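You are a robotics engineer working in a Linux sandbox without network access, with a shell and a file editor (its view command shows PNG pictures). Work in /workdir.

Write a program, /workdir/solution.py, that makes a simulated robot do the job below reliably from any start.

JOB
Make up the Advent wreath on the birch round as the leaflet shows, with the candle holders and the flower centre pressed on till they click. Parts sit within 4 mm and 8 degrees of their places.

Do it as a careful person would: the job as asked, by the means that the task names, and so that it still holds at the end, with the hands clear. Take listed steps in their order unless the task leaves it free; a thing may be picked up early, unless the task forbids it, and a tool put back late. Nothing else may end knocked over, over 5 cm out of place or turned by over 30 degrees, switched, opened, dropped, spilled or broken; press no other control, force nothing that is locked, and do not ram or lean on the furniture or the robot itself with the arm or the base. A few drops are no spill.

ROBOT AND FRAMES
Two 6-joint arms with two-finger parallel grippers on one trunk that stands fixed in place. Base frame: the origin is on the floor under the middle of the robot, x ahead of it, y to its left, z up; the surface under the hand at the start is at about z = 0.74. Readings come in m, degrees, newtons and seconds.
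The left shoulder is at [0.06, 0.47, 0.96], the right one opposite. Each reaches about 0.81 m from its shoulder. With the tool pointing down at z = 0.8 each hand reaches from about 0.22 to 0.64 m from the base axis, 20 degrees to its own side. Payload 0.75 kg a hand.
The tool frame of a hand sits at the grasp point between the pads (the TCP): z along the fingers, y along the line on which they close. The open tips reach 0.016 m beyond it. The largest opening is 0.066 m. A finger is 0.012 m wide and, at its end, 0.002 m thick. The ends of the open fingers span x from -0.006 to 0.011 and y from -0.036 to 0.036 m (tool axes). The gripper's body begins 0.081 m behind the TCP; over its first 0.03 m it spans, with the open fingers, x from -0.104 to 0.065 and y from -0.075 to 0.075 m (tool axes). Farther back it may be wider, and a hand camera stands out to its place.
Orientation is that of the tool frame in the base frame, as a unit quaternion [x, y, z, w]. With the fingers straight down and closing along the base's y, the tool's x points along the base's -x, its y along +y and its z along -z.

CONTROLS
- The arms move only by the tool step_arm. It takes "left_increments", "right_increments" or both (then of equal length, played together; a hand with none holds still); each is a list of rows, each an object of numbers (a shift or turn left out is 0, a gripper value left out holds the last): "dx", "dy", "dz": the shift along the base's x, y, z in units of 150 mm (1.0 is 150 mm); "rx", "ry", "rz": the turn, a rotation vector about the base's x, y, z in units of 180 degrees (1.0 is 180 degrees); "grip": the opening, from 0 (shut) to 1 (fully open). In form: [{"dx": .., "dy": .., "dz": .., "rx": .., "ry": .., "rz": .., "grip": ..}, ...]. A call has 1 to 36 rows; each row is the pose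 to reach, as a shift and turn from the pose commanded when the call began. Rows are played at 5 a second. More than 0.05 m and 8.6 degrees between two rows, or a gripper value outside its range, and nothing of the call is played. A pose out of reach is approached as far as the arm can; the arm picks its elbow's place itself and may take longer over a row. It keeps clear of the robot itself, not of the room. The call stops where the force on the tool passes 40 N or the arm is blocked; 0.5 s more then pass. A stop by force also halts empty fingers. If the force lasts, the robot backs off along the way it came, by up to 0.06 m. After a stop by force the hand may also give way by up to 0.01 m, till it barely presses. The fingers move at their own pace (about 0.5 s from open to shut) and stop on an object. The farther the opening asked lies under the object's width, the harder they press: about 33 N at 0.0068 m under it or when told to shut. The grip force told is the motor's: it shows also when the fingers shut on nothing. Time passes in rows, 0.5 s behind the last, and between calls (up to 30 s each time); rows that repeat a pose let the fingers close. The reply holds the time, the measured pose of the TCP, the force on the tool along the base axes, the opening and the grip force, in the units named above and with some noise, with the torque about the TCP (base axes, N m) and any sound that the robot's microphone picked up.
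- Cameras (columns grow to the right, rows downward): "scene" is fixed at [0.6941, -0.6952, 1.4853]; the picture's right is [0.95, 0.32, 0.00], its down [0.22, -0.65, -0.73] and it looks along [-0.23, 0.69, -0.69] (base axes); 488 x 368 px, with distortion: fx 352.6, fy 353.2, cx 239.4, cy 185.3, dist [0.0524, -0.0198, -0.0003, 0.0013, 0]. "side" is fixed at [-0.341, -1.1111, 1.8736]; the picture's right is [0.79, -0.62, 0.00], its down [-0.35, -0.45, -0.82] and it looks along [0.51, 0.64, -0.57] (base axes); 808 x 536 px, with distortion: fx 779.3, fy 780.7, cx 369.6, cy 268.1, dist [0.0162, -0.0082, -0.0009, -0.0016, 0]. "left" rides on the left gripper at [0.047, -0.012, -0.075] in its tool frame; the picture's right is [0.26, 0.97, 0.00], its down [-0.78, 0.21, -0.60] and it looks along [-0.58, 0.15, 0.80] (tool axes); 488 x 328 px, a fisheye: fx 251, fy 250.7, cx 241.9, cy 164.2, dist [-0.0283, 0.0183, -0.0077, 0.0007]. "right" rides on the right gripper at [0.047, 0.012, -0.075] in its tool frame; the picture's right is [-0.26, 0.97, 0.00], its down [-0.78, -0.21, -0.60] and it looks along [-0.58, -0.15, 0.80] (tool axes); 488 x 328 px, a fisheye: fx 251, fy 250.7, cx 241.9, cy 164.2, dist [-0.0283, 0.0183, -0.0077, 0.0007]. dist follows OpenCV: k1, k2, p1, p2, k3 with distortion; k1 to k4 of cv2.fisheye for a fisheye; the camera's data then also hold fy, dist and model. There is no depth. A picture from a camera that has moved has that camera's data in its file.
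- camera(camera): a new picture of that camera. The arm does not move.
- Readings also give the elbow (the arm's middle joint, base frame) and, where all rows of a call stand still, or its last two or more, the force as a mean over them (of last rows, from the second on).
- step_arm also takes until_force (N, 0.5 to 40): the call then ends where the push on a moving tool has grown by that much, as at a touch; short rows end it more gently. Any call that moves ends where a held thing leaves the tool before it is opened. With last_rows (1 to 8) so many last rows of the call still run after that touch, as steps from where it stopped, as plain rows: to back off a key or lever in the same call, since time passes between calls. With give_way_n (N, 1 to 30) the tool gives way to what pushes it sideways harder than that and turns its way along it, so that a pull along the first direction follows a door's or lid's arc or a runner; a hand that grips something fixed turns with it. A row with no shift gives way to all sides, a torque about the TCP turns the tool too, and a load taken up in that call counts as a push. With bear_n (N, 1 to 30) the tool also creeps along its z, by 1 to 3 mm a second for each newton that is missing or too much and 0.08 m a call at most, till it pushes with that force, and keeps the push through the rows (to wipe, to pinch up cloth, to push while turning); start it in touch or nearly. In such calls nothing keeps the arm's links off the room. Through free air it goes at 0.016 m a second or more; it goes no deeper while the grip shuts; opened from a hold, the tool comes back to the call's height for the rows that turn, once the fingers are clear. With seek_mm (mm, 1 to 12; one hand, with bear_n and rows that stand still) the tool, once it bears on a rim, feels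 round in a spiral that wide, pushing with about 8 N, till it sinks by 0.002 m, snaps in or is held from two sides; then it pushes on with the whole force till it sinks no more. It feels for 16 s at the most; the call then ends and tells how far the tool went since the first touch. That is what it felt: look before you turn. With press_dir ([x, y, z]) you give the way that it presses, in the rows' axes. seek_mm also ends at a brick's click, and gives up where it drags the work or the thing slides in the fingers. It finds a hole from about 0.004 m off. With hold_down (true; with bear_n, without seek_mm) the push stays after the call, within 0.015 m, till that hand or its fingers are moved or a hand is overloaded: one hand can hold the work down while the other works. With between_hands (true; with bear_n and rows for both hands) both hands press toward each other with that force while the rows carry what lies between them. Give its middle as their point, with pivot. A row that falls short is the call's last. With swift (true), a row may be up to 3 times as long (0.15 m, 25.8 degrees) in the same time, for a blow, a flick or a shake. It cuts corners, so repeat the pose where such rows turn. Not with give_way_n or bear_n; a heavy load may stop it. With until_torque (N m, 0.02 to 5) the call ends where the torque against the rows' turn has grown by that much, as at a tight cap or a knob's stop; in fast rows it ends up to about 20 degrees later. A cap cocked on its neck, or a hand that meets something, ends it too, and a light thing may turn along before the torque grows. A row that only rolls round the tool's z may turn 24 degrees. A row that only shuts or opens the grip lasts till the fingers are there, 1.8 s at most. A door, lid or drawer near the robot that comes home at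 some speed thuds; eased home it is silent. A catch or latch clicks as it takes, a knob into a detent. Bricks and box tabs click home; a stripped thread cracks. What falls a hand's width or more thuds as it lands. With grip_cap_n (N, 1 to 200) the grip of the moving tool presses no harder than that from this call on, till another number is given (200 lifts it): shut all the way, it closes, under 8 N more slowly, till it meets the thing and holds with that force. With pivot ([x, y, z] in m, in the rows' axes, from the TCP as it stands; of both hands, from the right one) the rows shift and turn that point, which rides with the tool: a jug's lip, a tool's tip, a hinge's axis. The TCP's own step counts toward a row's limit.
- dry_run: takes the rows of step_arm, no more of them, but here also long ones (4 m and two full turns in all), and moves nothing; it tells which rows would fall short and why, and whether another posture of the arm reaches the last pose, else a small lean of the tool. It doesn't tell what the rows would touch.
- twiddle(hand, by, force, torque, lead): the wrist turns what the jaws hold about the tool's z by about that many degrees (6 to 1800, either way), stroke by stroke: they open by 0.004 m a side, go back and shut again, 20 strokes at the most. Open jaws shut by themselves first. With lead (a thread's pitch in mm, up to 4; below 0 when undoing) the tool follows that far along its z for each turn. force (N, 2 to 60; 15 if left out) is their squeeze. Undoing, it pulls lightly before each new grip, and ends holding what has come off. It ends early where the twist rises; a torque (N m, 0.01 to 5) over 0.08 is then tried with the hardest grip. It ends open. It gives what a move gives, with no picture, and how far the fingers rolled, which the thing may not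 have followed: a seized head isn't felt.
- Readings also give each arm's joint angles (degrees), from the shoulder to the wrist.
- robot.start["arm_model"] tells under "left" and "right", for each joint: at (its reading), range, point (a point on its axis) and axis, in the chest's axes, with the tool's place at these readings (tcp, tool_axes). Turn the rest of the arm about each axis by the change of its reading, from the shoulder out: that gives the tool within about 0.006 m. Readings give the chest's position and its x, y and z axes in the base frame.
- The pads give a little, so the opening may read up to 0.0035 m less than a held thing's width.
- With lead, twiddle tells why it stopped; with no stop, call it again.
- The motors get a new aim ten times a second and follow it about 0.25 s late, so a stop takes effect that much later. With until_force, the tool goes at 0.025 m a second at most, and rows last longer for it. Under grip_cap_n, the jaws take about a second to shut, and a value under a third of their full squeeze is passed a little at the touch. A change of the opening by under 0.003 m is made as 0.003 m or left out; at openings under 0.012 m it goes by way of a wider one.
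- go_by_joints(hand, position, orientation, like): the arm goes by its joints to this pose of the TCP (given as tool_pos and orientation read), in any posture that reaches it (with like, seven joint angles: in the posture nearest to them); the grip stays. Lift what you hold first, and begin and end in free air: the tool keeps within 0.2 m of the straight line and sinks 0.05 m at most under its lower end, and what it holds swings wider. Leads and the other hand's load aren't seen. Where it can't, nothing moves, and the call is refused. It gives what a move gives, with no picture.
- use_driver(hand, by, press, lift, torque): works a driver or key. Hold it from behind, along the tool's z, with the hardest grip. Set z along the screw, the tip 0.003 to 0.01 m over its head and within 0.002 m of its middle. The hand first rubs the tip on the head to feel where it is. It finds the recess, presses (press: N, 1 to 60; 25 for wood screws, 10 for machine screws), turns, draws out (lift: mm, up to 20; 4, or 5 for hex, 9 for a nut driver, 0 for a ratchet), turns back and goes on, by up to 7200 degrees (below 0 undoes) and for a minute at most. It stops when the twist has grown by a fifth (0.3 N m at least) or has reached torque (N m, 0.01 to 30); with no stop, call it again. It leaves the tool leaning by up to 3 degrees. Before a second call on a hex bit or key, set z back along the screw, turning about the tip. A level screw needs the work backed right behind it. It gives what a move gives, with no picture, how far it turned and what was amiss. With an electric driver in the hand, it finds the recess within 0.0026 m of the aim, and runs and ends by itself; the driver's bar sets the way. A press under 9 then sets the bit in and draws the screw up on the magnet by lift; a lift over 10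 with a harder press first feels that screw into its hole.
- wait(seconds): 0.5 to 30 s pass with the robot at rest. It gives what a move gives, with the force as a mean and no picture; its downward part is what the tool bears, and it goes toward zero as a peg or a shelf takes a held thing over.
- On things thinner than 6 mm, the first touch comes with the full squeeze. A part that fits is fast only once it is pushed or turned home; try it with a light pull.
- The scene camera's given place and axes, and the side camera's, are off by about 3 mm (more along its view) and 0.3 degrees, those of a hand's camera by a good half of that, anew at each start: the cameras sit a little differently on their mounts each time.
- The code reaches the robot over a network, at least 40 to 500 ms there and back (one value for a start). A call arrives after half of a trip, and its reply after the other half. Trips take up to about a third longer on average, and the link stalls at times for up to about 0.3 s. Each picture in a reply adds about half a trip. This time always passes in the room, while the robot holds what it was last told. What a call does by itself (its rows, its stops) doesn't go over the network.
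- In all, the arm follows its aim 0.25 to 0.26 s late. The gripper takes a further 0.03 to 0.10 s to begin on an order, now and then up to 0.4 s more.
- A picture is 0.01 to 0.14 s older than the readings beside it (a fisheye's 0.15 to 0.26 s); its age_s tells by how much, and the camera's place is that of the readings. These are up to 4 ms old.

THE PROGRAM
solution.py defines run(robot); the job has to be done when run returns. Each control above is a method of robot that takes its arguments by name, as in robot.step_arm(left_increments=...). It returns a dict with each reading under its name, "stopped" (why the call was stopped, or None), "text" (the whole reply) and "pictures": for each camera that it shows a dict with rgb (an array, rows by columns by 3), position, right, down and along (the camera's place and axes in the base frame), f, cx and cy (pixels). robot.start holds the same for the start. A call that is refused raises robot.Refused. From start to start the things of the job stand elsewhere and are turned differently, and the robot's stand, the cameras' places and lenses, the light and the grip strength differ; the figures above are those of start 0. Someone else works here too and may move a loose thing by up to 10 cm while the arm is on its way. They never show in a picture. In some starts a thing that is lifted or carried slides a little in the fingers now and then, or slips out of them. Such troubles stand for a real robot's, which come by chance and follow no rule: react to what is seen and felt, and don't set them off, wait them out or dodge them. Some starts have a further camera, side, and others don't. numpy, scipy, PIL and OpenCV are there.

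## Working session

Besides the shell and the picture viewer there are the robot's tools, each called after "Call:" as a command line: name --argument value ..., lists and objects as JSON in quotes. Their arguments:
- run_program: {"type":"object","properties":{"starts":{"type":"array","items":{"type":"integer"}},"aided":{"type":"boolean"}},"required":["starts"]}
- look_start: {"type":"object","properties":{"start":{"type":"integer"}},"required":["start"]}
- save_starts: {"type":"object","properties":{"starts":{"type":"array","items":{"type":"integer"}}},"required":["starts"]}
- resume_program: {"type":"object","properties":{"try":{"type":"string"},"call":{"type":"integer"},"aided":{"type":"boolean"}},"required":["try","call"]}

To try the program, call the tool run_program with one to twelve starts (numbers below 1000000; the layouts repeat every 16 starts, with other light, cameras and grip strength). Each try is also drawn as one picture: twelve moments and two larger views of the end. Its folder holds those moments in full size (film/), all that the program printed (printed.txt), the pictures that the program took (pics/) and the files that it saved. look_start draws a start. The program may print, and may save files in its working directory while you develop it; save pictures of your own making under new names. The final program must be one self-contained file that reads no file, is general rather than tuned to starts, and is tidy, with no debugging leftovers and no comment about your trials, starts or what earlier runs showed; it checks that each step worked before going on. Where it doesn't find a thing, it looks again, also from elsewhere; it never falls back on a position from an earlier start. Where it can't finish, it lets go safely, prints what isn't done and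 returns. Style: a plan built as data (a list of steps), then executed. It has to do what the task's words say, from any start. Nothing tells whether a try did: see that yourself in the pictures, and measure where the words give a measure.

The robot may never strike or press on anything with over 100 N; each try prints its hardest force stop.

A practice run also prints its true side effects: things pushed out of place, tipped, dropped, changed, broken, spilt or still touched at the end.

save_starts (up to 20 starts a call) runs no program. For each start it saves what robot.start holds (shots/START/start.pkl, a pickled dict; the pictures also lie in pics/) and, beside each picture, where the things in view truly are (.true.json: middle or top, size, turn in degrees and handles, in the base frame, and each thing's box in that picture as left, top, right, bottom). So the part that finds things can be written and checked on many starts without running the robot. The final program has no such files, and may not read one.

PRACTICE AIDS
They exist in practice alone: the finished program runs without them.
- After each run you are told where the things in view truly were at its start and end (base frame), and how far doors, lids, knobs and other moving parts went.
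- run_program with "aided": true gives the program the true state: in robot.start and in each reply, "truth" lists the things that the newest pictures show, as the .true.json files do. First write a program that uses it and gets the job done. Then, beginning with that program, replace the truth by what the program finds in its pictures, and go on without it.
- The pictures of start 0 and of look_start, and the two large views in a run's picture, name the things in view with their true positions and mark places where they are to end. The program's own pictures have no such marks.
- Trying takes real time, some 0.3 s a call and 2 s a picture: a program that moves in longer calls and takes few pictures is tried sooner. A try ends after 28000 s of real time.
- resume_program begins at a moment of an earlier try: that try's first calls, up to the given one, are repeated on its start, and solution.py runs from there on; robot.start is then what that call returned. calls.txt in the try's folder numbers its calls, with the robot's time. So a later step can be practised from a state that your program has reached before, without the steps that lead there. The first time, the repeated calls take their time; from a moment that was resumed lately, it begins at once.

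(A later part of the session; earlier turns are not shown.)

```bash
cd /workdir && sed -n 1,520p solution.py
```

```text
"""Make up the Advent wreath on the birch round.

Both arms calibrate themselves on the holes of the round. Every part is then
found with a hand camera, gripped, measured again in the fingers, set in its
place and checked. Lengths are in metres and angles in radians.
"""
from contextlib import contextmanager, suppress
from copy import copy
from dataclasses import dataclass, replace
from functools import cached_property
from itertools import chain, islice, product

import cv2
import numpy as np
from scipy.ndimage import distance_transform_edt
from scipy.optimize import least_squares
from scipy.spatial import cKDTree
from scipy.spatial.transform import Rotation

MM, DEG = 1e-3, np.pi / 180
UP = np.array([0.0, 0.0, 1.0])


class Trouble(Exception):
    """A step did not go as planned."""


class Stopped(Trouble):
    """The robot broke off a move."""


# ---------------------------------------------------------------- geometry

def rot_x(a):
    c, s = np.cos(a), np.sin(a)
    return np.array([[1, 0, 0], [0, c, -s], [0, s, c]])


def rot_y(a):
    c, s = np.cos(a), np.sin(a)
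    return np.array([[c, 0, s], [0, 1, 0], [-s, 0, c]])


def rot_z(a):
    c, s = np.cos(a), np.sin(a)
    return np.array([[c, -s, 0], [s, c, 0], [0, 0, 1]])


def turn(vector):
    """The rotation matrix of a rotation vector."""
    return cv2.Rodrigues(np.asarray(vector, float))[0]


def turn_of(matrix):
    """The rotation vector of a rotation matrix."""
    return Rotation.from_matrix(matrix).as_rotvec()


def pose(position, rotation=np.eye(3)):
    result = np.eye(4)
    result[:3, :3], result[:3, 3] = rotation, position
    return result


def inverse(frame):
    return pose(-frame[:3, 3] @ frame[:3, :3], frame[:3, :3].T)


def carry(frame, points):
    """Points given in a frame, expressed in that frame's parent."""
    return np.asarray(points) @ frame[:3, :3].T + frame[:3, 3]


def shifted(frame, shift):
    return pose(frame[:3, 3] + shift, frame[:3, :3])


def norm(vectors):
    return np.sqrt(np.sum(np.square(vectors), axis=-1))


def unit(vectors):
    return np.asarray(vectors) / np.maximum(norm(vectors), 1e-12)[..., None]


def angle_between(a, b):
    return np.arccos(np.clip(np.sum(unit(a) * unit(b), axis=-1), -1, 1))


def wrap(angle, period=2 * np.pi):
    return (angle + period / 2) % period - period / 2


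def heading(angle):
    return np.stack([np.cos(angle), np.sin(angle), np.zeros_like(angle)], axis=-1)


def bearing(vector):
    return np.arctan2(vector[..., 1], vector[..., 0])


def swing(source, target):
    """The smallest rotation that takes one direction to another."""
    axis = np.cross(source, target)
    if norm(axis) < 1e-9:
        axis = np.cross(source, [0.6, 0.8, 0.0])
    return turn(unit(axis) * angle_between(source, target))


def attitude(yaw, lean):
    """Fingers down, tips leaning out along the yaw, closing line level."""
    return rot_z(yaw) @ rot_y(-lean) @ np.diag([-1.0, 1.0, -1.0])


# -------------------------------------------------------------- kinematics

UPPER_ARM, FOREARM, WRIST_TO_TCP = np.array([0.0597, 0.0, 0.30]), 0.30, 0.1997
WRIST_REACH = 0.600
LINK_TO_TOOL = np.array([[0.0, 0, 1], [0, 1, 0], [-1, 0, 0]])
JOINT_LOW = np.array([-170, -95, -80, -150, 12, -160]) * DEG
JOINT_HIGH = np.array([170, 66, 82, 150, 120, 160]) * DEG


def forward(shoulder, q):
    """The tool frame at these joint angles."""
    upper = rot_z(q[0]) @ rot_y(q[1])
    fore = upper @ rot_y(q[2])
    hand = fore @ rot_x(q[3]) @ rot_y(q[4]) @ rot_x(q[5])
    tcp = shoulder + upper @ UPPER_ARM + fore[:, 0] * FOREARM + hand[:, 0] * WRIST_TO_TCP
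    return pose(tcp, hand @ LINK_TO_TOOL)


def backward(shoulder, tool):
    """The joint angles, elbow up, that come nearest to a tool frame."""
    wrist = tool[:3, 3] - WRIST_TO_TCP * tool[:3, 2] - shoulder
    upper, span = norm(UPPER_ARM), norm(wrist)
    rise = np.arcsin(wrist[2] / span)
    at_shoulder = np.arccos(np.clip((upper**2 + span**2 - FOREARM**2) / (2 * upper * span), -1, 1))
    at_wrist = np.arccos(np.clip((FOREARM**2 + span**2 - upper**2) / (2 * FOREARM * span), -1, 1))
    waist, lift = bearing(wrist), np.arctan2(UPPER_ARM[2], UPPER_ARM[0]) - rise - at_shoulder
    w = (rot_z(waist) @ rot_y(at_wrist - rise)).T @ tool[:3, :3] @ LINK_TO_TOOL.T
    return np.array([waist, lift, at_wrist - rise - lift, np.arctan2(w[1, 0], -w[2, 0]),
                     np.arccos(np.clip(w[0, 0], -1, 1)), np.arctan2(w[0, 1], w[0, 2])])


def solve(shoulder, tool):
    """Joint angles for a tool frame, or None where the arm is not at ease or too near the trunk."""
    wrist = tool[:3, 3] - WRIST_TO_TCP * tool[:3, 2]
    if norm(wrist - shoulder) > WRIST_REACH or wrist[0] < np.interp(wrist[2], (1.0, 1.03), (0.22, 0.15)):
        return None
    q = backward(shoulder, tool)
    return q if np.all((q > JOINT_LOW) & (q < JOINT_HIGH)) else None


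def jacobian(function, x, step=1e-5):
    base = function(x)
    return np.stack([(function(x + d) - base) / step for d in np.eye(len(x)) * step], axis=-1)


# ------------------------------------------------------------------- views

def camera_frame(picture):
    axes = np.array([picture["right"], picture["down"], picture["along"]], float).T
    return pose(picture["position"], Rotation.from_matrix(axes).as_matrix())


class View:
    """A hand camera's picture, placed by the arm's calibration."""

    def __init__(self, picture, arm):
        self.rgb, self.arm, self.width = picture["rgb"], arm, arm.width
        self.focal = np.array([picture["f"], picture["fy"]])
        self.centre = np.array([picture["cx"], picture["cy"]])
        self.lens = np.r_[np.asarray(picture["dist"], float)[::-1], 1.0]
        self.q = arm.q
        self.place()

    def frame_for(self, errors):
        tool = forward(self.arm.shoulder, self.q + errors[:6])
        return tool @ pose(errors[6:9], turn(errors[9:12])) @ self.arm.mount

    def place(self):
        self.tool = forward(self.arm.shoulder, self.q + self.arm.errors[:6])
        self.frame = self.frame_for(self.arm.errors)
        self.eye = self.frame[:3, 3]
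        return self

    def project(self, points, frame=None):
        frame = self.frame if frame is None else frame
        local = (np.asarray(points) - frame[:3, 3]) @ frame[:3, :3]
        off_axis = np.maximum(norm(local[..., :2]), 1e-12)
        angle = np.minimum(np.arctan2(off_axis, local[..., 2]), 1.5)
        radius = angle * np.polyval(self.lens, angle**2)
        return self.centre + self.focal * local[..., :2] * (radius / off_axis)[..., None]

    def rays(self, pixels):
        flat = (np.asarray(pixels, float) - self.centre) / self.focal
        radius = angle = np.maximum(norm(flat), 1e-12)
        for _ in range(4):
            angle = radius / np.polyval(self.lens, angle**2)
        local = np.concatenate([flat * (np.sin(angle) / radius)[..., None], np.cos(angle)[..., None]], -1)
        return local @ self.frame[:3, :3].T

    def on_level(self, pixels, z):
        rays = self.rays(pixels)
        return self.eye + rays * ((z - self.eye[2]) / np.minimum(rays[..., 2], -1e-3))[..., None]

    @cached_property
    def smooth(self):
        return blur(self.rgb, 0.7)

    @cached_property
    def tones(self):
        """Log red/green, log blue/green and log green, each against the mat's."""
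        red, green, blue = cv2.split(np.log(self.smooth + 6) - self.arm.white)
        return red - green, blue - green, green

    @property
    def fingers(self):
        return [carry(self.tool, finger_points(self.width, side)) for side in (-1, 1)]

    @cached_property
    def clear(self):
        """1 where neither a finger nor the lens hood is in the way."""
        mask = np.zeros(self.rgb.shape[:2], np.uint8)
        cv2.circle(mask, self.centre.astype(int).tolist(), 256, 1, -1)
        for finger in self.fingers:
            fill(mask, self.project(finger), 0)
        return cv2.erode(mask, disc(5), borderValue=0).astype(np.float32)

    def without(self, *bodies):
        """This view with convex bodies, given by points, masked out as well."""
        other, mask = copy(self), self.clear.copy()
        for points in bodies:
            fill(mask, self.project(points), 0)
        other.clear = cv2.erode(mask, disc(3))
        return other

    @cached_property
    def colours(self):
        """For each colour of the parts, from -1 (surely not) to 1 (surely)."""
        red, blue, green = self.tones
        across, down = np.gradient(np.log(np.exp(green) + 0.1))
        a, b, c = (blur(product, 2.2) for product in (across * across, down * down, across * down))
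        grain = np.sqrt(np.maximum((a + b) / 2 - np.hypot((a - b) / 2, c), 0))
        grain = np.log(cv2.medianBlur(np.clip(grain * 1275, 0, 255).astype(np.uint8), 13) / np.float32(1275) + 0.005)
        soft_red, soft_blue = blur(red, 1.5), blur(blue, 1.5)
        tests = {"green": [(-0.17 - red) / 0.1],
                 "red": [(red - 0.75) / 0.2, (blue + 0.7) / 0.15],
                 "pink": [(red - 0.39) / 0.08, (0.95 - red) / 0.1, (blue + 0.2 + 0.35 * red) / 0.1],
                 "brass": [(-0.6 - blue) / 0.15, (red - 0.05) / 0.1, (-blue - red) / 0.1],
                 "scales": [(grain + 3.2) / 0.4, (soft_red - 0.07) / 0.04, (0.42 - soft_red) / 0.06, (soft_blue + 0.33) / 0.06]}
        colours = {name: np.clip(np.min(margins, axis=0), -1, 1) for name, margins in tests.items()}
        for name, glint in (("pink", (red > -0.03) & (blue > 0.03) & (green > -0.6)), ("brass", green > 0)):
            colours[name] = np.where(glint, cv2.morphologyEx(colours[name], cv2.MORPH_CLOSE, disc(21)), colours[name])
        return {**colours, "pin": (red - blue) / 0.15, "bore": -np.log(norm(self.smooth) + 30) / 0.3}


def disc(size):
    return cv2.getStructuringElement(cv2.MORPH_ELLIPSE, (size, size))


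def blur(image, sigma):
    return cv2.GaussianBlur(np.float32(image), (0, 0), sigma)


def fill(image, pixels, value):
    cv2.fillConvexPoly(image, cv2.convexHull(np.int32(np.clip(pixels, -2000, 2000) * 16)), value, shift=4)


def sample(image, pixels):
    """An image's values at a table of pixels; 0 outside it."""
    return cv2.remap(image, np.float32(pixels), None, cv2.INTER_LINEAR)


def find_dots(view):
    """Dark spots on bare wood: column, row and area of each."""
    grey = blur(view.rgb @ np.float32([0.45, 0.45, 0.1]), 0.7)
    ground = cv2.morphologyEx(grey, cv2.MORPH_CLOSE, disc(25))
    dark = (grey < 0.68 * ground) & (ground > 60)
    count, labels, boxes, _ = cv2.connectedComponentsWithStats(dark.astype(np.uint8))
    dots = []
    for label in range(1, count):
        x, y, w, h, area = boxes[label]
        cut = min(x, y) < 4 or x + w > grey.shape[1] - 4 or y + h > grey.shape[0] - 4
        if cut or not max(3, 0.45 * w * h) <= area <= 1200:
            continue
        window = np.s_[y - 4:y + h + 4, x - 4:x + w + 4]
        spot = (labels[window] == label).astype(np.uint8)
        inner = cv2.dilate(spot, np.ones((3, 3), np.uint8))
        ring = (cv2.dilate(spot, disc(7)) > 0) & (inner == 0)
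        wood = np.median(grey[window][ring])
        red, green, blue = np.median(view.rgb[window][ring], axis=0)
        if grey[window][ring].min() < 0.62 * wood or grey[window].min() > 0.58 * wood:
            continue
        weight = np.clip(0.9 - grey[window] / wood, 0, 0.45) / 0.45 * inner
        if red > 1.1 * blue and green > 0.6 * red and weight.sum() > 1:
            rows, columns = np.mgrid[window]
            dots.append([np.average(columns, weights=weight), np.average(rows, weights=weight), weight.sum()])
    return np.array(dots).reshape(-1, 3)


def pair_up(found, expected, limit):
    """Indices of the found and expected points that are each other's nearest."""
    if not len(found) or not len(expected):
        return np.zeros((2, 0), int)
    apart = norm(found[:, None] - expected[None])
    pairs = [(i, j) for i, j in enumerate(apart.argmin(1)) if apart[i, j] < limit and apart[:, j].argmin() == i]
    return np.array(pairs, int).reshape(-1, 2).T


# ------------------------------------------------------------- calibration

TABLE_TOP, MAT_TOP, RACK_TOP, ROUND_TOP = 0.740, 0.748, 0.767, 0.773
RACK_ROWS = (0.19, 0.26, 0.33, -0.19)
RACK_HOLES = np.array([(x, y, RACK_TOP) for y in RACK_ROWS for x in (-0.105, -0.035, 0.035, 0.105)])
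CANDLE_SLOTS = range(24, 28)
HOLE_RING = 0.103
HOLE_ANGLES = (45 + 30 * np.arange(12)) * DEG
ARM_DOUBT = np.r_[np.array([1.5, 0.6, 0.6, 4, 1.2, 2.5]) * DEG, [2 * MM] * 3, [0.25 * DEG] * 3]
DOT_NOISE = 0.35


def flat_frame(x, y, yaw):
    return pose([x, y, 0], rot_z(yaw))


def holes_of(x, y, yaw):
    """The round's twelve holes, anticlockwise; every third takes a holder."""
    return np.array([x, y, ROUND_TOP]) + HOLE_RING * heading(HOLE_ANGLES + yaw)


def find_round(view):
    """The round's place in one view and its dots by hole, without prior knowledge."""
    dots = find_dots(view)
    flat = view.on_level(dots[:, :2], ROUND_TOP) @ [1, 1j, 0]
    ring = HOLE_RING * np.exp(1j * HOLE_ANGLES)
    guesses = []
    for a in flat:
        for b in flat:
            scale = (b - a) / (ring[1] - ring[0])
            if 0.7 < abs(scale) < 1.4:
                miss = np.abs(flat[:, None] - (a + scale * (ring - ring[0]))).min(0)
                guesses.append((np.exp(-(miss / 0.015)**2).sum(), a - scale * ring[0], scale))
    best = None
    for _, middle, scale in sorted(guesses, key=lambda guess: -guess[0])[:8]:
        spot = np.array([middle.real, middle.imag, np.angle(scale)])
        holes, bent = holes_of(*spot), np.zeros(6)

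        def seen(change):
            return view.project(holes, pose(view.eye + change[:3], turn(change[3:]) @ view.frame[:3, :3]))

        i, j = pair_up(np.c_[flat.real, flat.imag], (middle + scale * ring).view(float).reshape(-1, 2), 0.018)
        for limit in (6, 3, 1.5):
            if len(i) >= 4:
                bent = least_squares(lambda c: np.r_[(seen(c)[j] - dots[i, :2]).ravel(), c[:3] / 0.04, c[3:] / 0.1],
                                     bent, loss="soft_l1").x
                i, j = pair_up(dots[:, :2], seen(bent), limit)
        if len(i) >= 6 and norm(bent[3:]) < 12 * DEG and (best is None or len(i) > len(best[1])):
            best = spot, i, j
    if best is None:
        return None
    spot, i, j = best
    reach = holes_of(*spot)[j] - view.eye
    size = dots[i, 2] * norm(reach)**3 / -reach[:, 2]
    first = int(np.argmax([size[j % 3 == k].mean() if np.any(j % 3 == k) else 0 for k in range(3)]))
    yaw = wrap(spot[2] + first * 30 * DEG, 90 * DEG)
    j = (j + round((spot[2] - yaw) / (30 * DEG))) % 12
    return np.r_[spot[:2], yaw], dots[i, :2], j


class Calibration:
    """One estimate of both arms' errors and of the place and turn of the round and of the mat."""

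    def __init__(self, arms):
        self.state = np.zeros(30)
        self.cover = np.diag(np.r_[ARM_DOUBT, ARM_DOUBT, np.ones(6)]**2)
        self.spot, self.mat = self.state[24:27], self.state[27:]
        self.slots = {arm.side: slice(12 * k, 12 * k + 12) for k, arm in enumerate(arms)}
        for arm in arms:
            arm.errors = self.state[self.slots[arm.side]]

    @property
    def middle(self):
        return np.r_[self.spot[:2], ROUND_TOP]

    def holes(self, state=None):
        """The twelve holes of the round, then those of the racks."""
        state = self.state if state is None else state
        return np.vstack([holes_of(*state[24:27]), carry(flat_frame(*state[27:]), RACK_HOLES)])

    def predict(self, state, sightings):
        holes = self.holes(state)
        return np.concatenate([view.project(holes[j], view.frame_for(state[self.slots[view.arm.side]])).ravel()
                               for view, _, j in sightings])

    def learn(self, sightings):
        """Take (view, pixels, holes) sightings in, if they agree with each other."""
        sightings = [sighting for sighting in sightings if len(sighting[2])]
        if not sightings:
            return False
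        seen = np.concatenate([pixels.ravel() for _, pixels, _ in sightings])
        state, known = self.state.copy(), np.linalg.inv(self.cover)
        for tolerance in (30, 10, 3, 1.5, 1, 1):
            miss = seen - self.predict(state, sightings)
            slope = jacobian(lambda s: self.predict(s, sightings), state)
            weighted = slope.T / (1 + (miss / tolerance)**2) / DOT_NOISE**2
            cover = np.linalg.inv(known + weighted @ slope)
            state = state + cover @ (weighted @ miss - known @ (state - self.state))
        self.miss = np.percentile(np.abs(miss), 70)
        if self.miss < 1.5:
            self.state[:], self.cover = state, cover
        return self.miss < 1.5

    def sighting(self, view, holes, slack):
        """The dots of a view that lie about where these holes are expected."""
        holes = np.array(list(holes), int)
        dots, expected = find_dots(view), self.holes()[holes]
        room = cv2.distanceTransform(view.clear.astype(np.uint8), cv2.DIST_L2, 3)
        dots = dots[room[dots[:, 1].astype(int), dots[:, 0].astype(int)] > 1 + 0.6 * np.sqrt(dots[:, 2]), :2]
        found = view.on_level(dots, expected[0, 2] if len(holes) else ROUND_TOP)
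        i, j = pair_up(found, expected, 3 * slack + 3 * MM)
        if len(i):
            moves = found[i] - expected[j]
            agreed = norm(moves - np.median(moves, axis=0)) < 3 * MM + slack
            i, j = i[agreed], j[agreed]
        return view, dots[i], holes[j]

    def follow(self, sightings, slack):
        """Refresh the place of the round, which may have slid, and place the views anew."""
        self.cover[24:27, 24:27] += np.diag([slack, slack, slack / HOLE_RING / 2])**2
        agreed = self.learn(sightings)
        for view, _, _ in sightings:
            view.place()
        return agreed

    @contextmanager
    def supple(self):
        """For a while, let the arms' errors give way to what is seen in their present postures."""
        errors, cover = self.state[:24].copy(), self.cover.copy()
        self.cover[:24, :24] += np.diag(np.tile(np.r_[[0.2 * DEG] * 6, np.zeros(6)], 2)**2)
        try:
            yield
        finally:
            self.state[:24], self.cover = errors, cover


# -------------------------------------------------------------------- arms

MAX_OPENING, PRESS_LIMIT = 0.066, 33.0
# How far a joint rests from its aim after being dragged to larger or to smaller angles.
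LAG_UP = np.array([-0.22, 0.35, -0.3, -0.25, -0.25, -0.25]) * DEG
LAG_DOWN = np.array([0.2, 2.5, 0.7, 0.25, 0.45, 0.25]) * DEG
PLAY_DOUBT = np.array([0.1, 0.2, 0.3, 0.4, 0.3, 0.3]) * DEG
STIFFNESS = np.array([43, 265, 227, 10, 37, 10])


def between(start, end, pace, spin=6 * DEG):
    """Frames along a straight line, the end included."""
    shift, twist = (end - start)[:3, 3], turn_of(end[:3, :3] @ start[:3, :3].T)
    count = int(np.ceil(max(norm(shift) / pace, norm(twist) / spin, 1)))
    return [pose(start[:3, 3] + share * shift, turn(share * twist) @ start[:3, :3])
            for share in np.arange(1, count + 1) / count]


def sweep(shoulder, start, end, pace=0.03):
    """Joint angles along a straight line in joint space, easing out."""
    for count in range(1, 200):
        path = start + np.sin(np.linspace(0, np.pi / 2, count + 1))[:, None] * (end - start)
        frames = [forward(shoulder, q) for q in path]
        if all(len(between(a, b, pace)) == 1 for a, b in zip(frames, frames[1:])):
            return list(path[1:])


class Play:
    """Guesses at the two ends of each joint's dead band, sharpened by how the joint answers small moves."""

    def __init__(self, random, lag):
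        self.random = random
        self.ends = np.array([LAG_UP, LAG_DOWN])[:, None] + random.normal(size=(400, 6)) * PLAY_DOUBT
        self.ends += random.normal(size=self.ends.shape) * (LAG_DOWN - LAG_UP) / 7
        self.learn(lag, np.zeros(6))

    def moves(self, lag, guesses=None):
        """How far the joints would move from these lags behind their aims, by each guess."""
        low, high = self.ends[:, :guesses]
        return np.clip(lag[..., None, :], low, high) - lag[..., None, :]

    def learn(self, lag, moved):
        odds = (1 + ((self.moves(lag) - moved) / (0.15 * DEG))**2)**-3
        for joint, chance in enumerate((odds / odds.sum(0)).T):
            self.ends[:, :, joint] = self.ends[:, self.random.choice(len(chance), len(chance), p=chance), joint]
        self.ends += self.random.normal(size=self.ends.shape) * 0.04 * DEG


class Arm:
    """One arm. Joint angles are the motors'; frames are the calibrated ones."""

    def __init__(self, robot, side):
        self.robot, self.side, self.errors = robot, side, np.zeros(12)
        model, start = robot.start["arm_model"][side], robot.start
        self.shoulder = np.array(start["chest position"]) + np.array(model["point"][1]) @ np.array(start["chest axes"])
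        self.read(start)
        self.aim = self.q.copy()
        self.mount = inverse(forward(self.shoulder, self.q)) @ camera_frame(start["pictures"][side])
        self.random = np.random.default_rng(0)
        self.home = pose([0.36, 0.5 * np.sign(self.shoulder[1]), 1.0], attitude(0, 10 * DEG))
        self.load = self.white = self.other = self.play = None
        self.clicked = False

    def read(self, reply):
        """Take a reply in; the joint angles are refined by the tool's pose, which is told more finely."""
        mirror = -np.sign(self.shoulder[1])
        q = (np.delete(reply[self.side + "_joint angles"], 2) * [mirror, 1, 1, mirror, 1, mirror] - [0, 0, 90, 0, 0, 0]) * DEG
        told = pose(reply[self.side + "_tool_pos"], Rotation.from_quat(reply[self.side + "_orientation"]).as_matrix())

        def misfit(angles):
            tool = forward(self.shoulder, angles)
            return np.r_[(tool - told)[:3, 3] / (0.1 * MM), turn_of(tool[:3, :3] @ told[:3, :3].T) / (0.05 * DEG), (angles - q) / (0.04 * DEG)]
```

```bash
cd /workdir && sed -n 520,980p solution.py
```

```text
        self.q = q - np.linalg.lstsq(jacobian(misfit, q), misfit(q), rcond=None)[0]
        self.width, self.force = reply[self.side + "_width"], np.array(reply[self.side + "_contact_force"])
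        self.reply = reply

    def order(self, control, **arguments):
        try:
            reply = getattr(self.robot, control)(**arguments)
        except self.robot.Refused as refusal:
            raise Trouble(f"refused: {refusal}") from refusal
        self.clicked |= "snap" in reply["text"]
        self.read(reply)
        self.other.read(reply)
        return reply

    def tool_at(self, q):
        return forward(self.shoulder, q + self.errors[:6])

    @property
    def tool(self):
        return self.tool_at(self.q)

    @property
    def parked(self):
        return norm((self.tool - self.home)[:3, 3]) < 0.05

    @property
    def shape(self):
        """Points on the hand and on its load, in the tool frame."""
        return np.vstack([hand_points(self.width)] + ([self.load.points] if self.load else []))

    def joints_for(self, tool):
        return backward(self.shoulder, tool) - self.errors[:6]

    def look(self):
        reply = self.robot.camera(camera=self.side)
        self.other.clicked |= "snap" in reply["text"]
        self.clicked |= "snap" in reply["text"]
        return View(reply["pictures"][self.side], self)

    def send(self, frames, grip=None, **options):
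        """Play motor frames as the rows of one call."""
        origin, rows = forward(self.shoulder, self.aim), []
        for frame in frames:
            shift, spin = (frame - origin)[:3, 3] / 0.15, turn_of(frame[:3, :3] @ origin[:3, :3].T) / np.pi
            rows.append(dict(zip(("dx", "dy", "dz", "rx", "ry", "rz"), np.r_[shift, spin].round(9).tolist())))
            if grip is not None:
                rows[-1]["grip"] = float(np.clip(grip / MAX_OPENING, 0, 1))
        reply = self.order("step_arm", **{self.side + "_increments": rows}, **options)
        self.aim = self.q.copy() if reply["stopped"] else backward(self.shoulder, frames[-1])
        if reply["stopped"]:
            raise Stopped(reply["stopped"])
        if "out of reach" in reply["text"]:
            self.hold()

    def shift(self, shift, rows=1, rest=0, **options):
        origin = forward(self.shoulder, self.aim)
        shares = np.minimum(np.arange(1, rows + rest + 1) / rows, 1)
        self.send([shifted(origin, share * np.asarray(shift)) for share in shares], **options)

        self.shift(np.zeros(3), grip=opening)

    def ease_grip(self, opening):
        """Close the fingers slowly to an opening."""
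        for step in np.linspace(self.width, opening, int(abs(self.width - opening) / 0.005) + 2)[1:]:
            self.set_grip(step)

    def relax(self):
        """Aim so that the arm neither moves nor pushes."""
        frames = between(forward(self.shoulder, self.aim), forward(self.shoulder, self.q - (LAG_UP + LAG_DOWN) / 2), 0.006, 2 * DEG)[-30:]
        self.send(frames + frames[-1:])

    def drive(self, path, rest=0, **options):
        """Drag the joints along a path of angles, each aim leading by the joint's friction."""
        frames, last, lag = [forward(self.shoulder, self.aim)], self.q, self.q - self.aim
        for q in path:
            moving = np.clip(np.abs(q - last) / (0.15 * DEG), 0, 1)
            lag = np.clip(lag + moving * (np.where(q > last, LAG_UP, LAG_DOWN) - lag), LAG_UP, LAG_DOWN)
            frames += between(frames[-1], forward(self.shoulder, q - lag), 0.049, 8.5 * DEG)
            last = q
        frames = frames[1:] + frames[-1:] * rest
        for first in range(0, len(frames), 36):
            self.send(frames[first:first + 36], **options)
        self.play = Play(self.random, self.q - self.aim)

    def line(self, tool, pace=0.015, **options):
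        self.drive([self.joints_for(frame) for frame in between(self.tool, tool, pace)], **options)

    def glide(self, q, **options):
        self.drive(sweep(self.shoulder, self.q, q), **options)

    def jump(self, q):
        """Go to q by the robot's own planner, which also resets its aim."""
        tool = forward(self.shoulder, q)
        self.order("go_by_joints", hand=self.side, position=tool[:3, 3].tolist(), like=list(self.reply[self.side + "_joint angles"]),
                   orientation=Rotation.from_matrix(tool[:3, :3]).as_quat().tolist())
        self.aim = np.array(q)

    def hold(self):
        """Reset the aim to where the arm stands."""
        self.jump(self.q - (LAG_UP + LAG_DOWN) / 2)

    def offset(self, point, target):
        return carry(self.tool, point) - target

    def leverage(self, point):
        """How a point of the tool moves with each joint."""
        return jacobian(lambda q: carry(self.tool_at(q), point), self.q)

    def nudge(self, point, target, weights=(1, 1, 0.5), push=0.0):
        """One shift of the aim that should bring a point of the tool, which bears down with a push, to a target.

        Shifts are preferred that leave the wrist at rest and the shoulder ready to sink.
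        Tells by how many newtons the push has grown, if something held the point up.
        """
        origin, before, moving = forward(self.shoulder, self.aim), self.q, self.leverage(point)
        aiming = jacobian(lambda shift: backward(self.shoulder, shifted(origin, shift)), np.zeros(3))
        wanted, lag, yielding = -self.offset(point, target), before - self.aim, moving[2] / STIFFNESS
        low, high = self.play.ends.mean(1)
        if push:
            lag = np.clip(lag - push * yielding, low, high)
        best = wanted
        for spread in (12 * MM, 5 * MM, 2 * MM, 0.7 * MM):
            shifts = np.vstack([best, best + self.random.normal(size=(1000, 3)) * spread])
            lags = lag - shifts @ aiming.T
            moves = self.play.moves(lags, 16)
            misses = (moves @ moving.T - wanted) * weights
            unrest = np.c_[0.5 * np.maximum(lags[:, 1] - low[1], 0), 0.25 * moves.mean(1)[:, 2:]] * MM / DEG
            best = shifts[np.argmin(norm(misses.mean(1))**2 + 0.3 * misses.var(1).sum(1) + norm(unrest)**2 + 0.001 * norm(shifts)**2)]
        expected = moving @ self.play.moves(lag - aiming @ best).mean(0)
        self.shift(best, rows=int(norm(best) / 0.008) + 1, rest=1)
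        return (moving @ (self.q - before) - expected)[2] / (moving[2] @ yielding)

    def steer(self, point, target, weights=(1, 1, 0.5)):
        """A nudge in free air, which also teaches where the joints' dead bands end."""
        before = self.q
        self.nudge(point, target, weights)
        self.play.learn(before - self.aim, self.q - before)

    def settle(self, point, target, tolerance, tries):
        """Steer until a point of the tool is at a target."""
        tolerance = np.asarray(tolerance)
        for _ in range(tries):
            if norm(self.offset(point, target) / tolerance) > 1:
                self.steer(point, target, tolerance.min() / tolerance)

    def sink(self, point, target, force, push=0.0):
        """Take a point of the tool straight down to a target, pushing with no more than a force; tells the push."""
        for _ in range(12):
            height = self.offset(point, target)[2]
            if height < 0.5 * MM or push > force or self.clicked:
                break
            push = max(push + self.nudge(point, target + max(height - 3 * MM, -1 * MM) * UP, (1, 1, 0.7), push), 0.0)
        return push

    def press(self, point, spot):
        """Bear down harder and harder till a click, keeping a point of the tool over a spot; give up if it strays or rises."""
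        drawn, lowest = np.zeros(3), np.inf
        for _ in range(25):
            miss, moving = self.offset(point, spot), self.leverage(point)
            lowest = min(lowest, miss[2])
            if self.clicked or self.force[2] > PRESS_LIMIT or miss[2] > lowest + 2.5 * MM or norm(miss[:2]) > 5 * MM:
                break
            give = moving @ (moving[2] / STIFFNESS)
            before, drawn = drawn, drawn - 0.7 * miss * [1, 1, 0]
            drawn *= min(1, 3 * MM / max(norm(drawn), MM))
            self.shift(drawn - before - 2.5 * give * [0.7, 0.7, 1], rows=2, rest=1)


# ------------------------------------------------------------------- world

def lathe(rings, count):
    """Points on circles about the z axis, each given by height and radius."""
    circle = heading(np.arange(count) * 2 * np.pi / count)
    return (rings[:, None, :1] * UP + rings[:, None, 1:] * circle).reshape(-1, 3)


class Kind:
    """A sort of part: convex round pieces, and any leaves.

    A piece has a colour, the mm by which its outline may stray, and rings of (height, radius) in mm above the foot.
    """

    def __init__(self, name, pieces, middle, core, bore=None, leaves=0, leaf=()):
        self.name, self.middle, self.core, self.leaves = name, middle * MM, core * MM, leaves
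        self.colour, sections = pieces[-1][0], [np.array(rings, float) for _, _, rings in pieces]
        self.pieces = [(colour, rough * MM, lathe(np.array(rings) * MM, 36)) for colour, rough, rings in pieces]
        self.bore = None if bore is None else np.array(bore) * MM
        if leaves:
            blade = np.array([(x, side * y, z) for x, y, z in leaf for side in (-1, 1)]) * MM
            self.pieces += [(self.colour, 2 * MM, blade @ rot_z(2 * np.pi * k / leaves)) for k in range(leaves)]
            sections.append(np.array([(0, leaf[-1][0] / 2), (0, leaf[-1][0]), (3, leaf[-1][0])]))
        self.rings = np.vstack(sections) * MM
        self.hull = lathe(self.rings, 24 if leaves else 12)
        self.height, self.radius = self.rings.max(0)
        solid = np.zeros((200, 200), np.uint8)
        for rings in sections:
            fill(solid, np.vstack([rings[:, ::-1], rings[:, ::-1] * [0, 1]]) + [0, 40], 1)
        self.gaps = (distance_transform_edt(1 - solid) - distance_transform_edt(solid) + solid) * MM

    def distance(self, height, radius):
        place = np.stack([height / MM + 40, radius / MM], -1)
        cell = np.clip(place, 0, 199)
        return self.gaps[tuple(np.rint(cell).astype(int).T)].T + norm(place - cell) * MM

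    def at(self, middle, axis=UP, spin=0.0):
        return Part(self, pose(middle - self.middle * axis, swing(UP, axis) @ rot_z(spin)))


PIN = ("pin", 0, [(0, 1.9), (0.8, 2.75), (16, 2.75)])
BALL = [(37.7 - 16.75 * np.cos(a), 16.75 * np.sin(a)) for a in np.linspace(0, np.pi, 19)]
GREEN = Kind("green leaf whorl", [("green", 0.5, [(0, 8), (12, 8)])], 4, 34, (12, 2.9), 6,
             [(0, 0, 4), (20, 15, 4), (31, 17.2, 4), (41, 15.8, 4.7), (51, 10.8, 5.2), (58, 5.8, 5.6), (64.3, 0, 6)])
RED = Kind("red petal whorl", [("red", 0.5, [(0, 8), (12, 8)])], 4, 30, (12, 2.9), 7,
           [(0, 0, 4), (17, 13.5, 4), (27, 14.7, 4), (35, 12.5, 4.7), (42, 8.8, 5.2), (47, 4.9, 5.6), (52, 0, 6)])
CENTRE = Kind("flower centre", [("brass", 0.1, [(0, 8.7), (12.5, 8.8), (14.2, 8.6), (17.3, 4.5)])], 8, 8, (0, 3.3))
HOLDER = Kind("candle holder", [("brass", 0, [(0, 3), (0.6, 3.75), (16, 3.75)]), ("brass", 0.3, [(14.6, 12), (17.1, 18.7), (17.6, 18.7)]),
                                ("brass", 0.8, [(36, 13.7), (37, 13.7)]), ("brass", 0.3, [(16, 12.4), (35, 12.4)])], 26, 13, (36.5, 12.2))
CONE = Kind("pine cone pick", [PIN, ("scales", 1.5, [(15, 9), (19, 15), (26, 17.5), (35, 17.5), (45, 12.5), (54, 5)])], 33, 16)
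BAUBLE = Kind("bauble pick", [PIN, ("brass", 0.2, [(15.4, 6), (23, 6)]), ("pink", 0.2, BALL)], 37.7, 17)
CANDLE = Kind("red candle", [("red", 0.1, [(0, 9.5), (1, 10.3), (86, 10.3), (96, 3)])], 48, 10)
ROUND = Kind("birch round", [("wood", 2, [(0, 133), (25, 133)]), ("green", 0, [(25, 3), (58, 3)])], 25, 133)
STOCK = {GREEN: 1, RED: 1, CANDLE: 4, BAUBLE: 4, CONE: 4, HOLDER: 4, CENTRE: 1}


@dataclass(eq=False)
class Part:
    """A part with its frame: the origin is its foot and z is its axis."""
    kind: Kind
    frame: np.ndarray

    @property
    def foot(self):
        return self.frame[:3, 3]

    @property
    def axis(self):
        return self.frame[:3, 2]

    @property
    def middle(self):
        return self.foot + self.kind.middle * self.axis

    @property
    def tilt(self):
        return angle_between(self.axis, UP)

    @property
    def points(self):
        return carry(self.frame, self.kind.hull)

    def moved(self, frame):
        return Part(self.kind, frame @ self.frame)

    def changed(self, change):
        """The part shifted by change[:3] and turned about its middle by change[3:]."""
        return self.moved(pose(self.middle + change[:3], turn(change[3:])) @ pose(-self.middle))

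    def change_from(self, other):
        return np.r_[self.middle - other.middle, turn_of(self.frame[:3, :3] @ other.frame[:3, :3].T)]

    def spin_from(self, other):
        """How far a whorl's leaves are turned from those of another; 0 for round parts."""
        return wrap(bearing(self.frame[:3, 0]) - bearing(other.frame[:3, 0]), 2 * np.pi / self.kind.leaves) if self.kind.leaves else 0

    def distance(self, points):
        offset = points - self.foot
        height = offset @ self.axis
        return self.kind.distance(height, norm(offset - height[..., None] * self.axis))


def lattice(xs, ys, zs):
    return np.stack(np.meshgrid(xs, ys, zs), -1).reshape(-1, 3) * MM


def finger_points(opening, side):
    """Points on one finger, in the tool frame."""
    points = []
    for z in (16, 12, 7, 2, -4, -11, -19, -28, -38, -50, -63, -76):
        low, high, thick = (np.interp(z, (-76, -50, 16), ends) for ends in ((-20, -24, -4), (20, 28, 7), (26, 28, 2)))
        points.append(lattice(np.linspace(low, high, 3), side * (opening / MM / 2 + np.array([0, thick])), [z]))
    return np.vstack(points)


HAND_BODY = np.vstack([lattice((-20, 0, 20), np.linspace(-75, 75, 11), (-100, -76)),
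                       lattice((-40, 18), (-22, 0, 22), np.linspace(-230, -85, 7)),
                       lattice((-112, -90, -68), (-22, 0, 22), (-140, -96)),
                       lattice((44, 66), (-20, 0, 20), (-85,)), lattice((57,), (-20, 0, 20), (-73,))])


def hand_points(opening):
    return np.vstack([finger_points(opening, -1), finger_points(opening, 1), HAND_BODY])


def block(x, y, z):
    """A box between these bounds: its frame and half sizes."""
    bounds = np.array([x, y, z], float)
    return pose(bounds.mean(1)), np.diff(bounds)[:, 0] / 2


def block_distance(frame, half, points):
    beyond = np.abs(carry(inverse(frame), points)) - half
    return norm(np.maximum(beyond, 0)) + np.minimum(beyond.max(-1), 0)


HOLE_DEPTH = 0.015
MAT_BLOCKS = ([block((-0.16, 0.16), (-0.42, 0.42), (0, MAT_TOP))]
              + [block((-0.12, 0.12), (y - 0.015, y + 0.015), (0, RACK_TOP)) for y in RACK_ROWS])
# The box, the leaflet on its stand, and the table.
STATION_BLOCKS = [block((-0.174, 0.062), (0.463, 0.8), (0, 0.823)),
                  (pose([0.185, 0, MAT_TOP], rot_y(31 * DEG)) @ pose([0.1, 0, 0.15]), np.array([0.1, 0.23, 0.16])),
                  block((-0.4, 0.6), (-1, 1), (0, TABLE_TOP))]


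class World:
    """What is known of the table: the station, the mat with its racks, the round and the parts."""

    def __init__(self, arms):
        self.arms, self.calibration = arms, Calibration(arms)
        self.loose, self.filled, self.vanished, self.tried, self.redone = [], [], [], [], []
        self.station = STATION_BLOCKS
        arms[0].other, arms[1].other = arms[1], arms[0]

    def narrowed(self, margin):
        """This world with less of a margin round the box and the leaflet."""
        other = copy(self)
        other.station = [(frame, half - [margin, margin, 0]) for frame, half in STATION_BLOCKS]
        return other

    def leafless(self):
        other = copy(self)
        other.filled = [place for place in self.filled if not place.kind.leaves]
        return other

    def without(self, part):
        other = copy(self)
        other.loose = [loose for loose in self.loose if loose is not part]
        return other

    @property
    def wreath(self):
        return flat_frame(*self.calibration.spot)

    @property
    def parts(self):
        return self.loose + [place.part.moved(self.wreath) for place in self.filled]

    @property
    def holders(self):
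        return [place for place in self.filled if place.kind is HOLDER]

    def missing(self, kind):
        return STOCK[kind] - sum(part.kind is kind for part in self.parts)

    def lose(self, part):
        """Note that a part is no longer where it was; the Trouble to raise."""
        self.loose = self.without(part).loose
        self.vanished.append(part)
        return Trouble(f"lost sight of the {part.kind.name}")

    @property
    def mat(self):
        return flat_frame(*self.calibration.mat)

    @property
    def round(self):
        return ROUND.at(self.calibration.middle)

    @property
    def blocks(self):
        mat = self.mat
        return [(mat @ frame, half) for frame, half in MAT_BLOCKS + self.station]

    def fixed_distance(self, points):
        return np.min([self.round.distance(points)] + [block_distance(frame, half, points) for frame, half in self.blocks], axis=0)

    def on_leaflet(self, point):
        """Whether what is seen at a point may be just a picture on the leaflet."""
        return block_distance(*self.blocks[-2], point) < 0.01

    def in_sight(self, eye, points):
        """Which points no rack, box or leaflet hides from an eye, and which aren't sunk into the round."""
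        free = self.round.distance(points) > -1.5 * MM
        for frame, half in self.blocks[1:-1]:
            start, way = carry(inverse(frame), eye), (points - eye) @ frame[:3, :3] + 1e-9
            near, far = (-np.sign(way) * half - start) / way, (np.sign(way) * half - start) / way
            free &= np.maximum(near.max(-1), 0) > np.minimum(far.min(-1), 1)
        return free

    def distance(self, points):
        """How far each point is from everything known."""
        gaps, flat = self.fixed_distance(points), points.reshape(-1, 3)
        low, high = flat.min(0) - 0.1, flat.max(0) + 0.1
        for part in self.parts:
            if np.all((low < part.middle) & (part.middle < high)):
                gaps = np.minimum(gaps, part.distance(points))
        return gaps

    def clearance(self, points):
        return self.distance(points).min()

    def taken(self, point, margin):
        return any(part.distance(point[None])[0] < margin for part in self.parts)

    def socketed(self, part):
        """Whether a part stands on the stem, if it is one for that, or else in a hole or a holder."""
        miss = part.foot - (self.calibration.middle[None] if part.kind in (GREEN, RED, CENTRE) else self.calibration.holes())
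        highest = 0.033 if part.kind in (RED, CENTRE) else 0.008 if part.kind in (GREEN, CANDLE) else -0.005
        return part.tilt < 12 * DEG and np.any((norm(miss[:, :2]) < 5 * MM) & (miss[:, 2] > -0.022) & (miss[:, 2] < highest))


# ------------------------------------------------------------------- sight

def outline(view, part, spacing=3.0):
    """For each piece: its colour and roughness, points on its share of the silhouette, and their normals in the picture."""
    hulls = []
    for colour, rough, points in part.kind.pieces:
        points = carry(part.frame, points)
        pixels = view.project(points)
        order = cv2.convexHull(np.float32(pixels), returnPoints=False)[:, 0]
        order = np.r_[order, order[0]]
        edges = np.diff(pixels[order], axis=0)
        hulls.append((colour, rough, points[order], pixels[order[:-1]], edges, unit(edges[:, ::-1] * [1, -1])))
    for colour, rough, points, corners, edges, normals in hulls:
        way = np.r_[0, np.cumsum(norm(edges))]
        stops = np.arange(0, way[-1], spacing)
        rim = np.stack([np.interp(stops, way, axis) for axis in points.T], -1)
        pixels, free = view.project(rim), np.ones(len(rim), bool)
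        for *_, other, _, outward in hulls:
            if other is not corners:
                free &= (pixels @ outward.T - np.sum(other * outward, 1)).max(1) > 1.5
        if free.any():
            yield colour, rough, rim[free], normals[np.searchsorted(way, stops[free], "right") - 1]
    if faces(view, part) > 0.2:
        rim = carry(part.frame, lathe(part.kind.bore[None], int(8 + 3 * part.kind.bore[1] / MM)))
        pixels = view.project(rim)
        normals = unit((np.roll(pixels, 1, 0) - np.roll(pixels, -1, 0))[:, ::-1] * [1, -1])
        yield "bore", 0.03 * part.kind.bore[1], rim, normals * np.sign(normals[0] @ (pixels[0] - pixels.mean(0)))


def faces(view, part):
    """How squarely a part's bore is turned to a camera."""
    if part.kind.bore is None:
        return -1
    height = part.kind.bore[0]
    return unit(view.eye - part.foot - height * part.axis) @ part.axis * np.sign(height - part.kind.middle)


def trace(world, view, part, reach):
    """Outline points and normals, how far along these the picture has its edge, and how surely."""
    found, steps = [], np.arange(-2 * reach - 10, 2 * reach + 11) / 2
    for colour, rough, points, normals in outline(view, part):
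        lines = view.project(points)[:, None] + steps[:, None] * normals[:, None]
        clear, shades = cv2.erode(sample(view.clear, lines), np.ones((1, 5))), sample(view.smooth, lines)
        span = 5 if colour == "scales" else 3
        own = cv2.blur(sample(view.colours[colour], lines), (2 * span - 1, 1))
        drop = np.clip(np.roll(own, span, 1) - np.roll(own, -span, 1), 0, 2) / 2
        sharp = norm(np.gradient(shades, axis=1)) / (norm(shades) + 40) / 0.03
        strength = drop if colour == "scales" else np.minimum(2 * drop, 1) * (sharp + 0.3 * drop)
        best = 10 + np.argmax((strength * np.exp(-0.5 * (steps / reach)**2))[:, 10:-10], 1)
```

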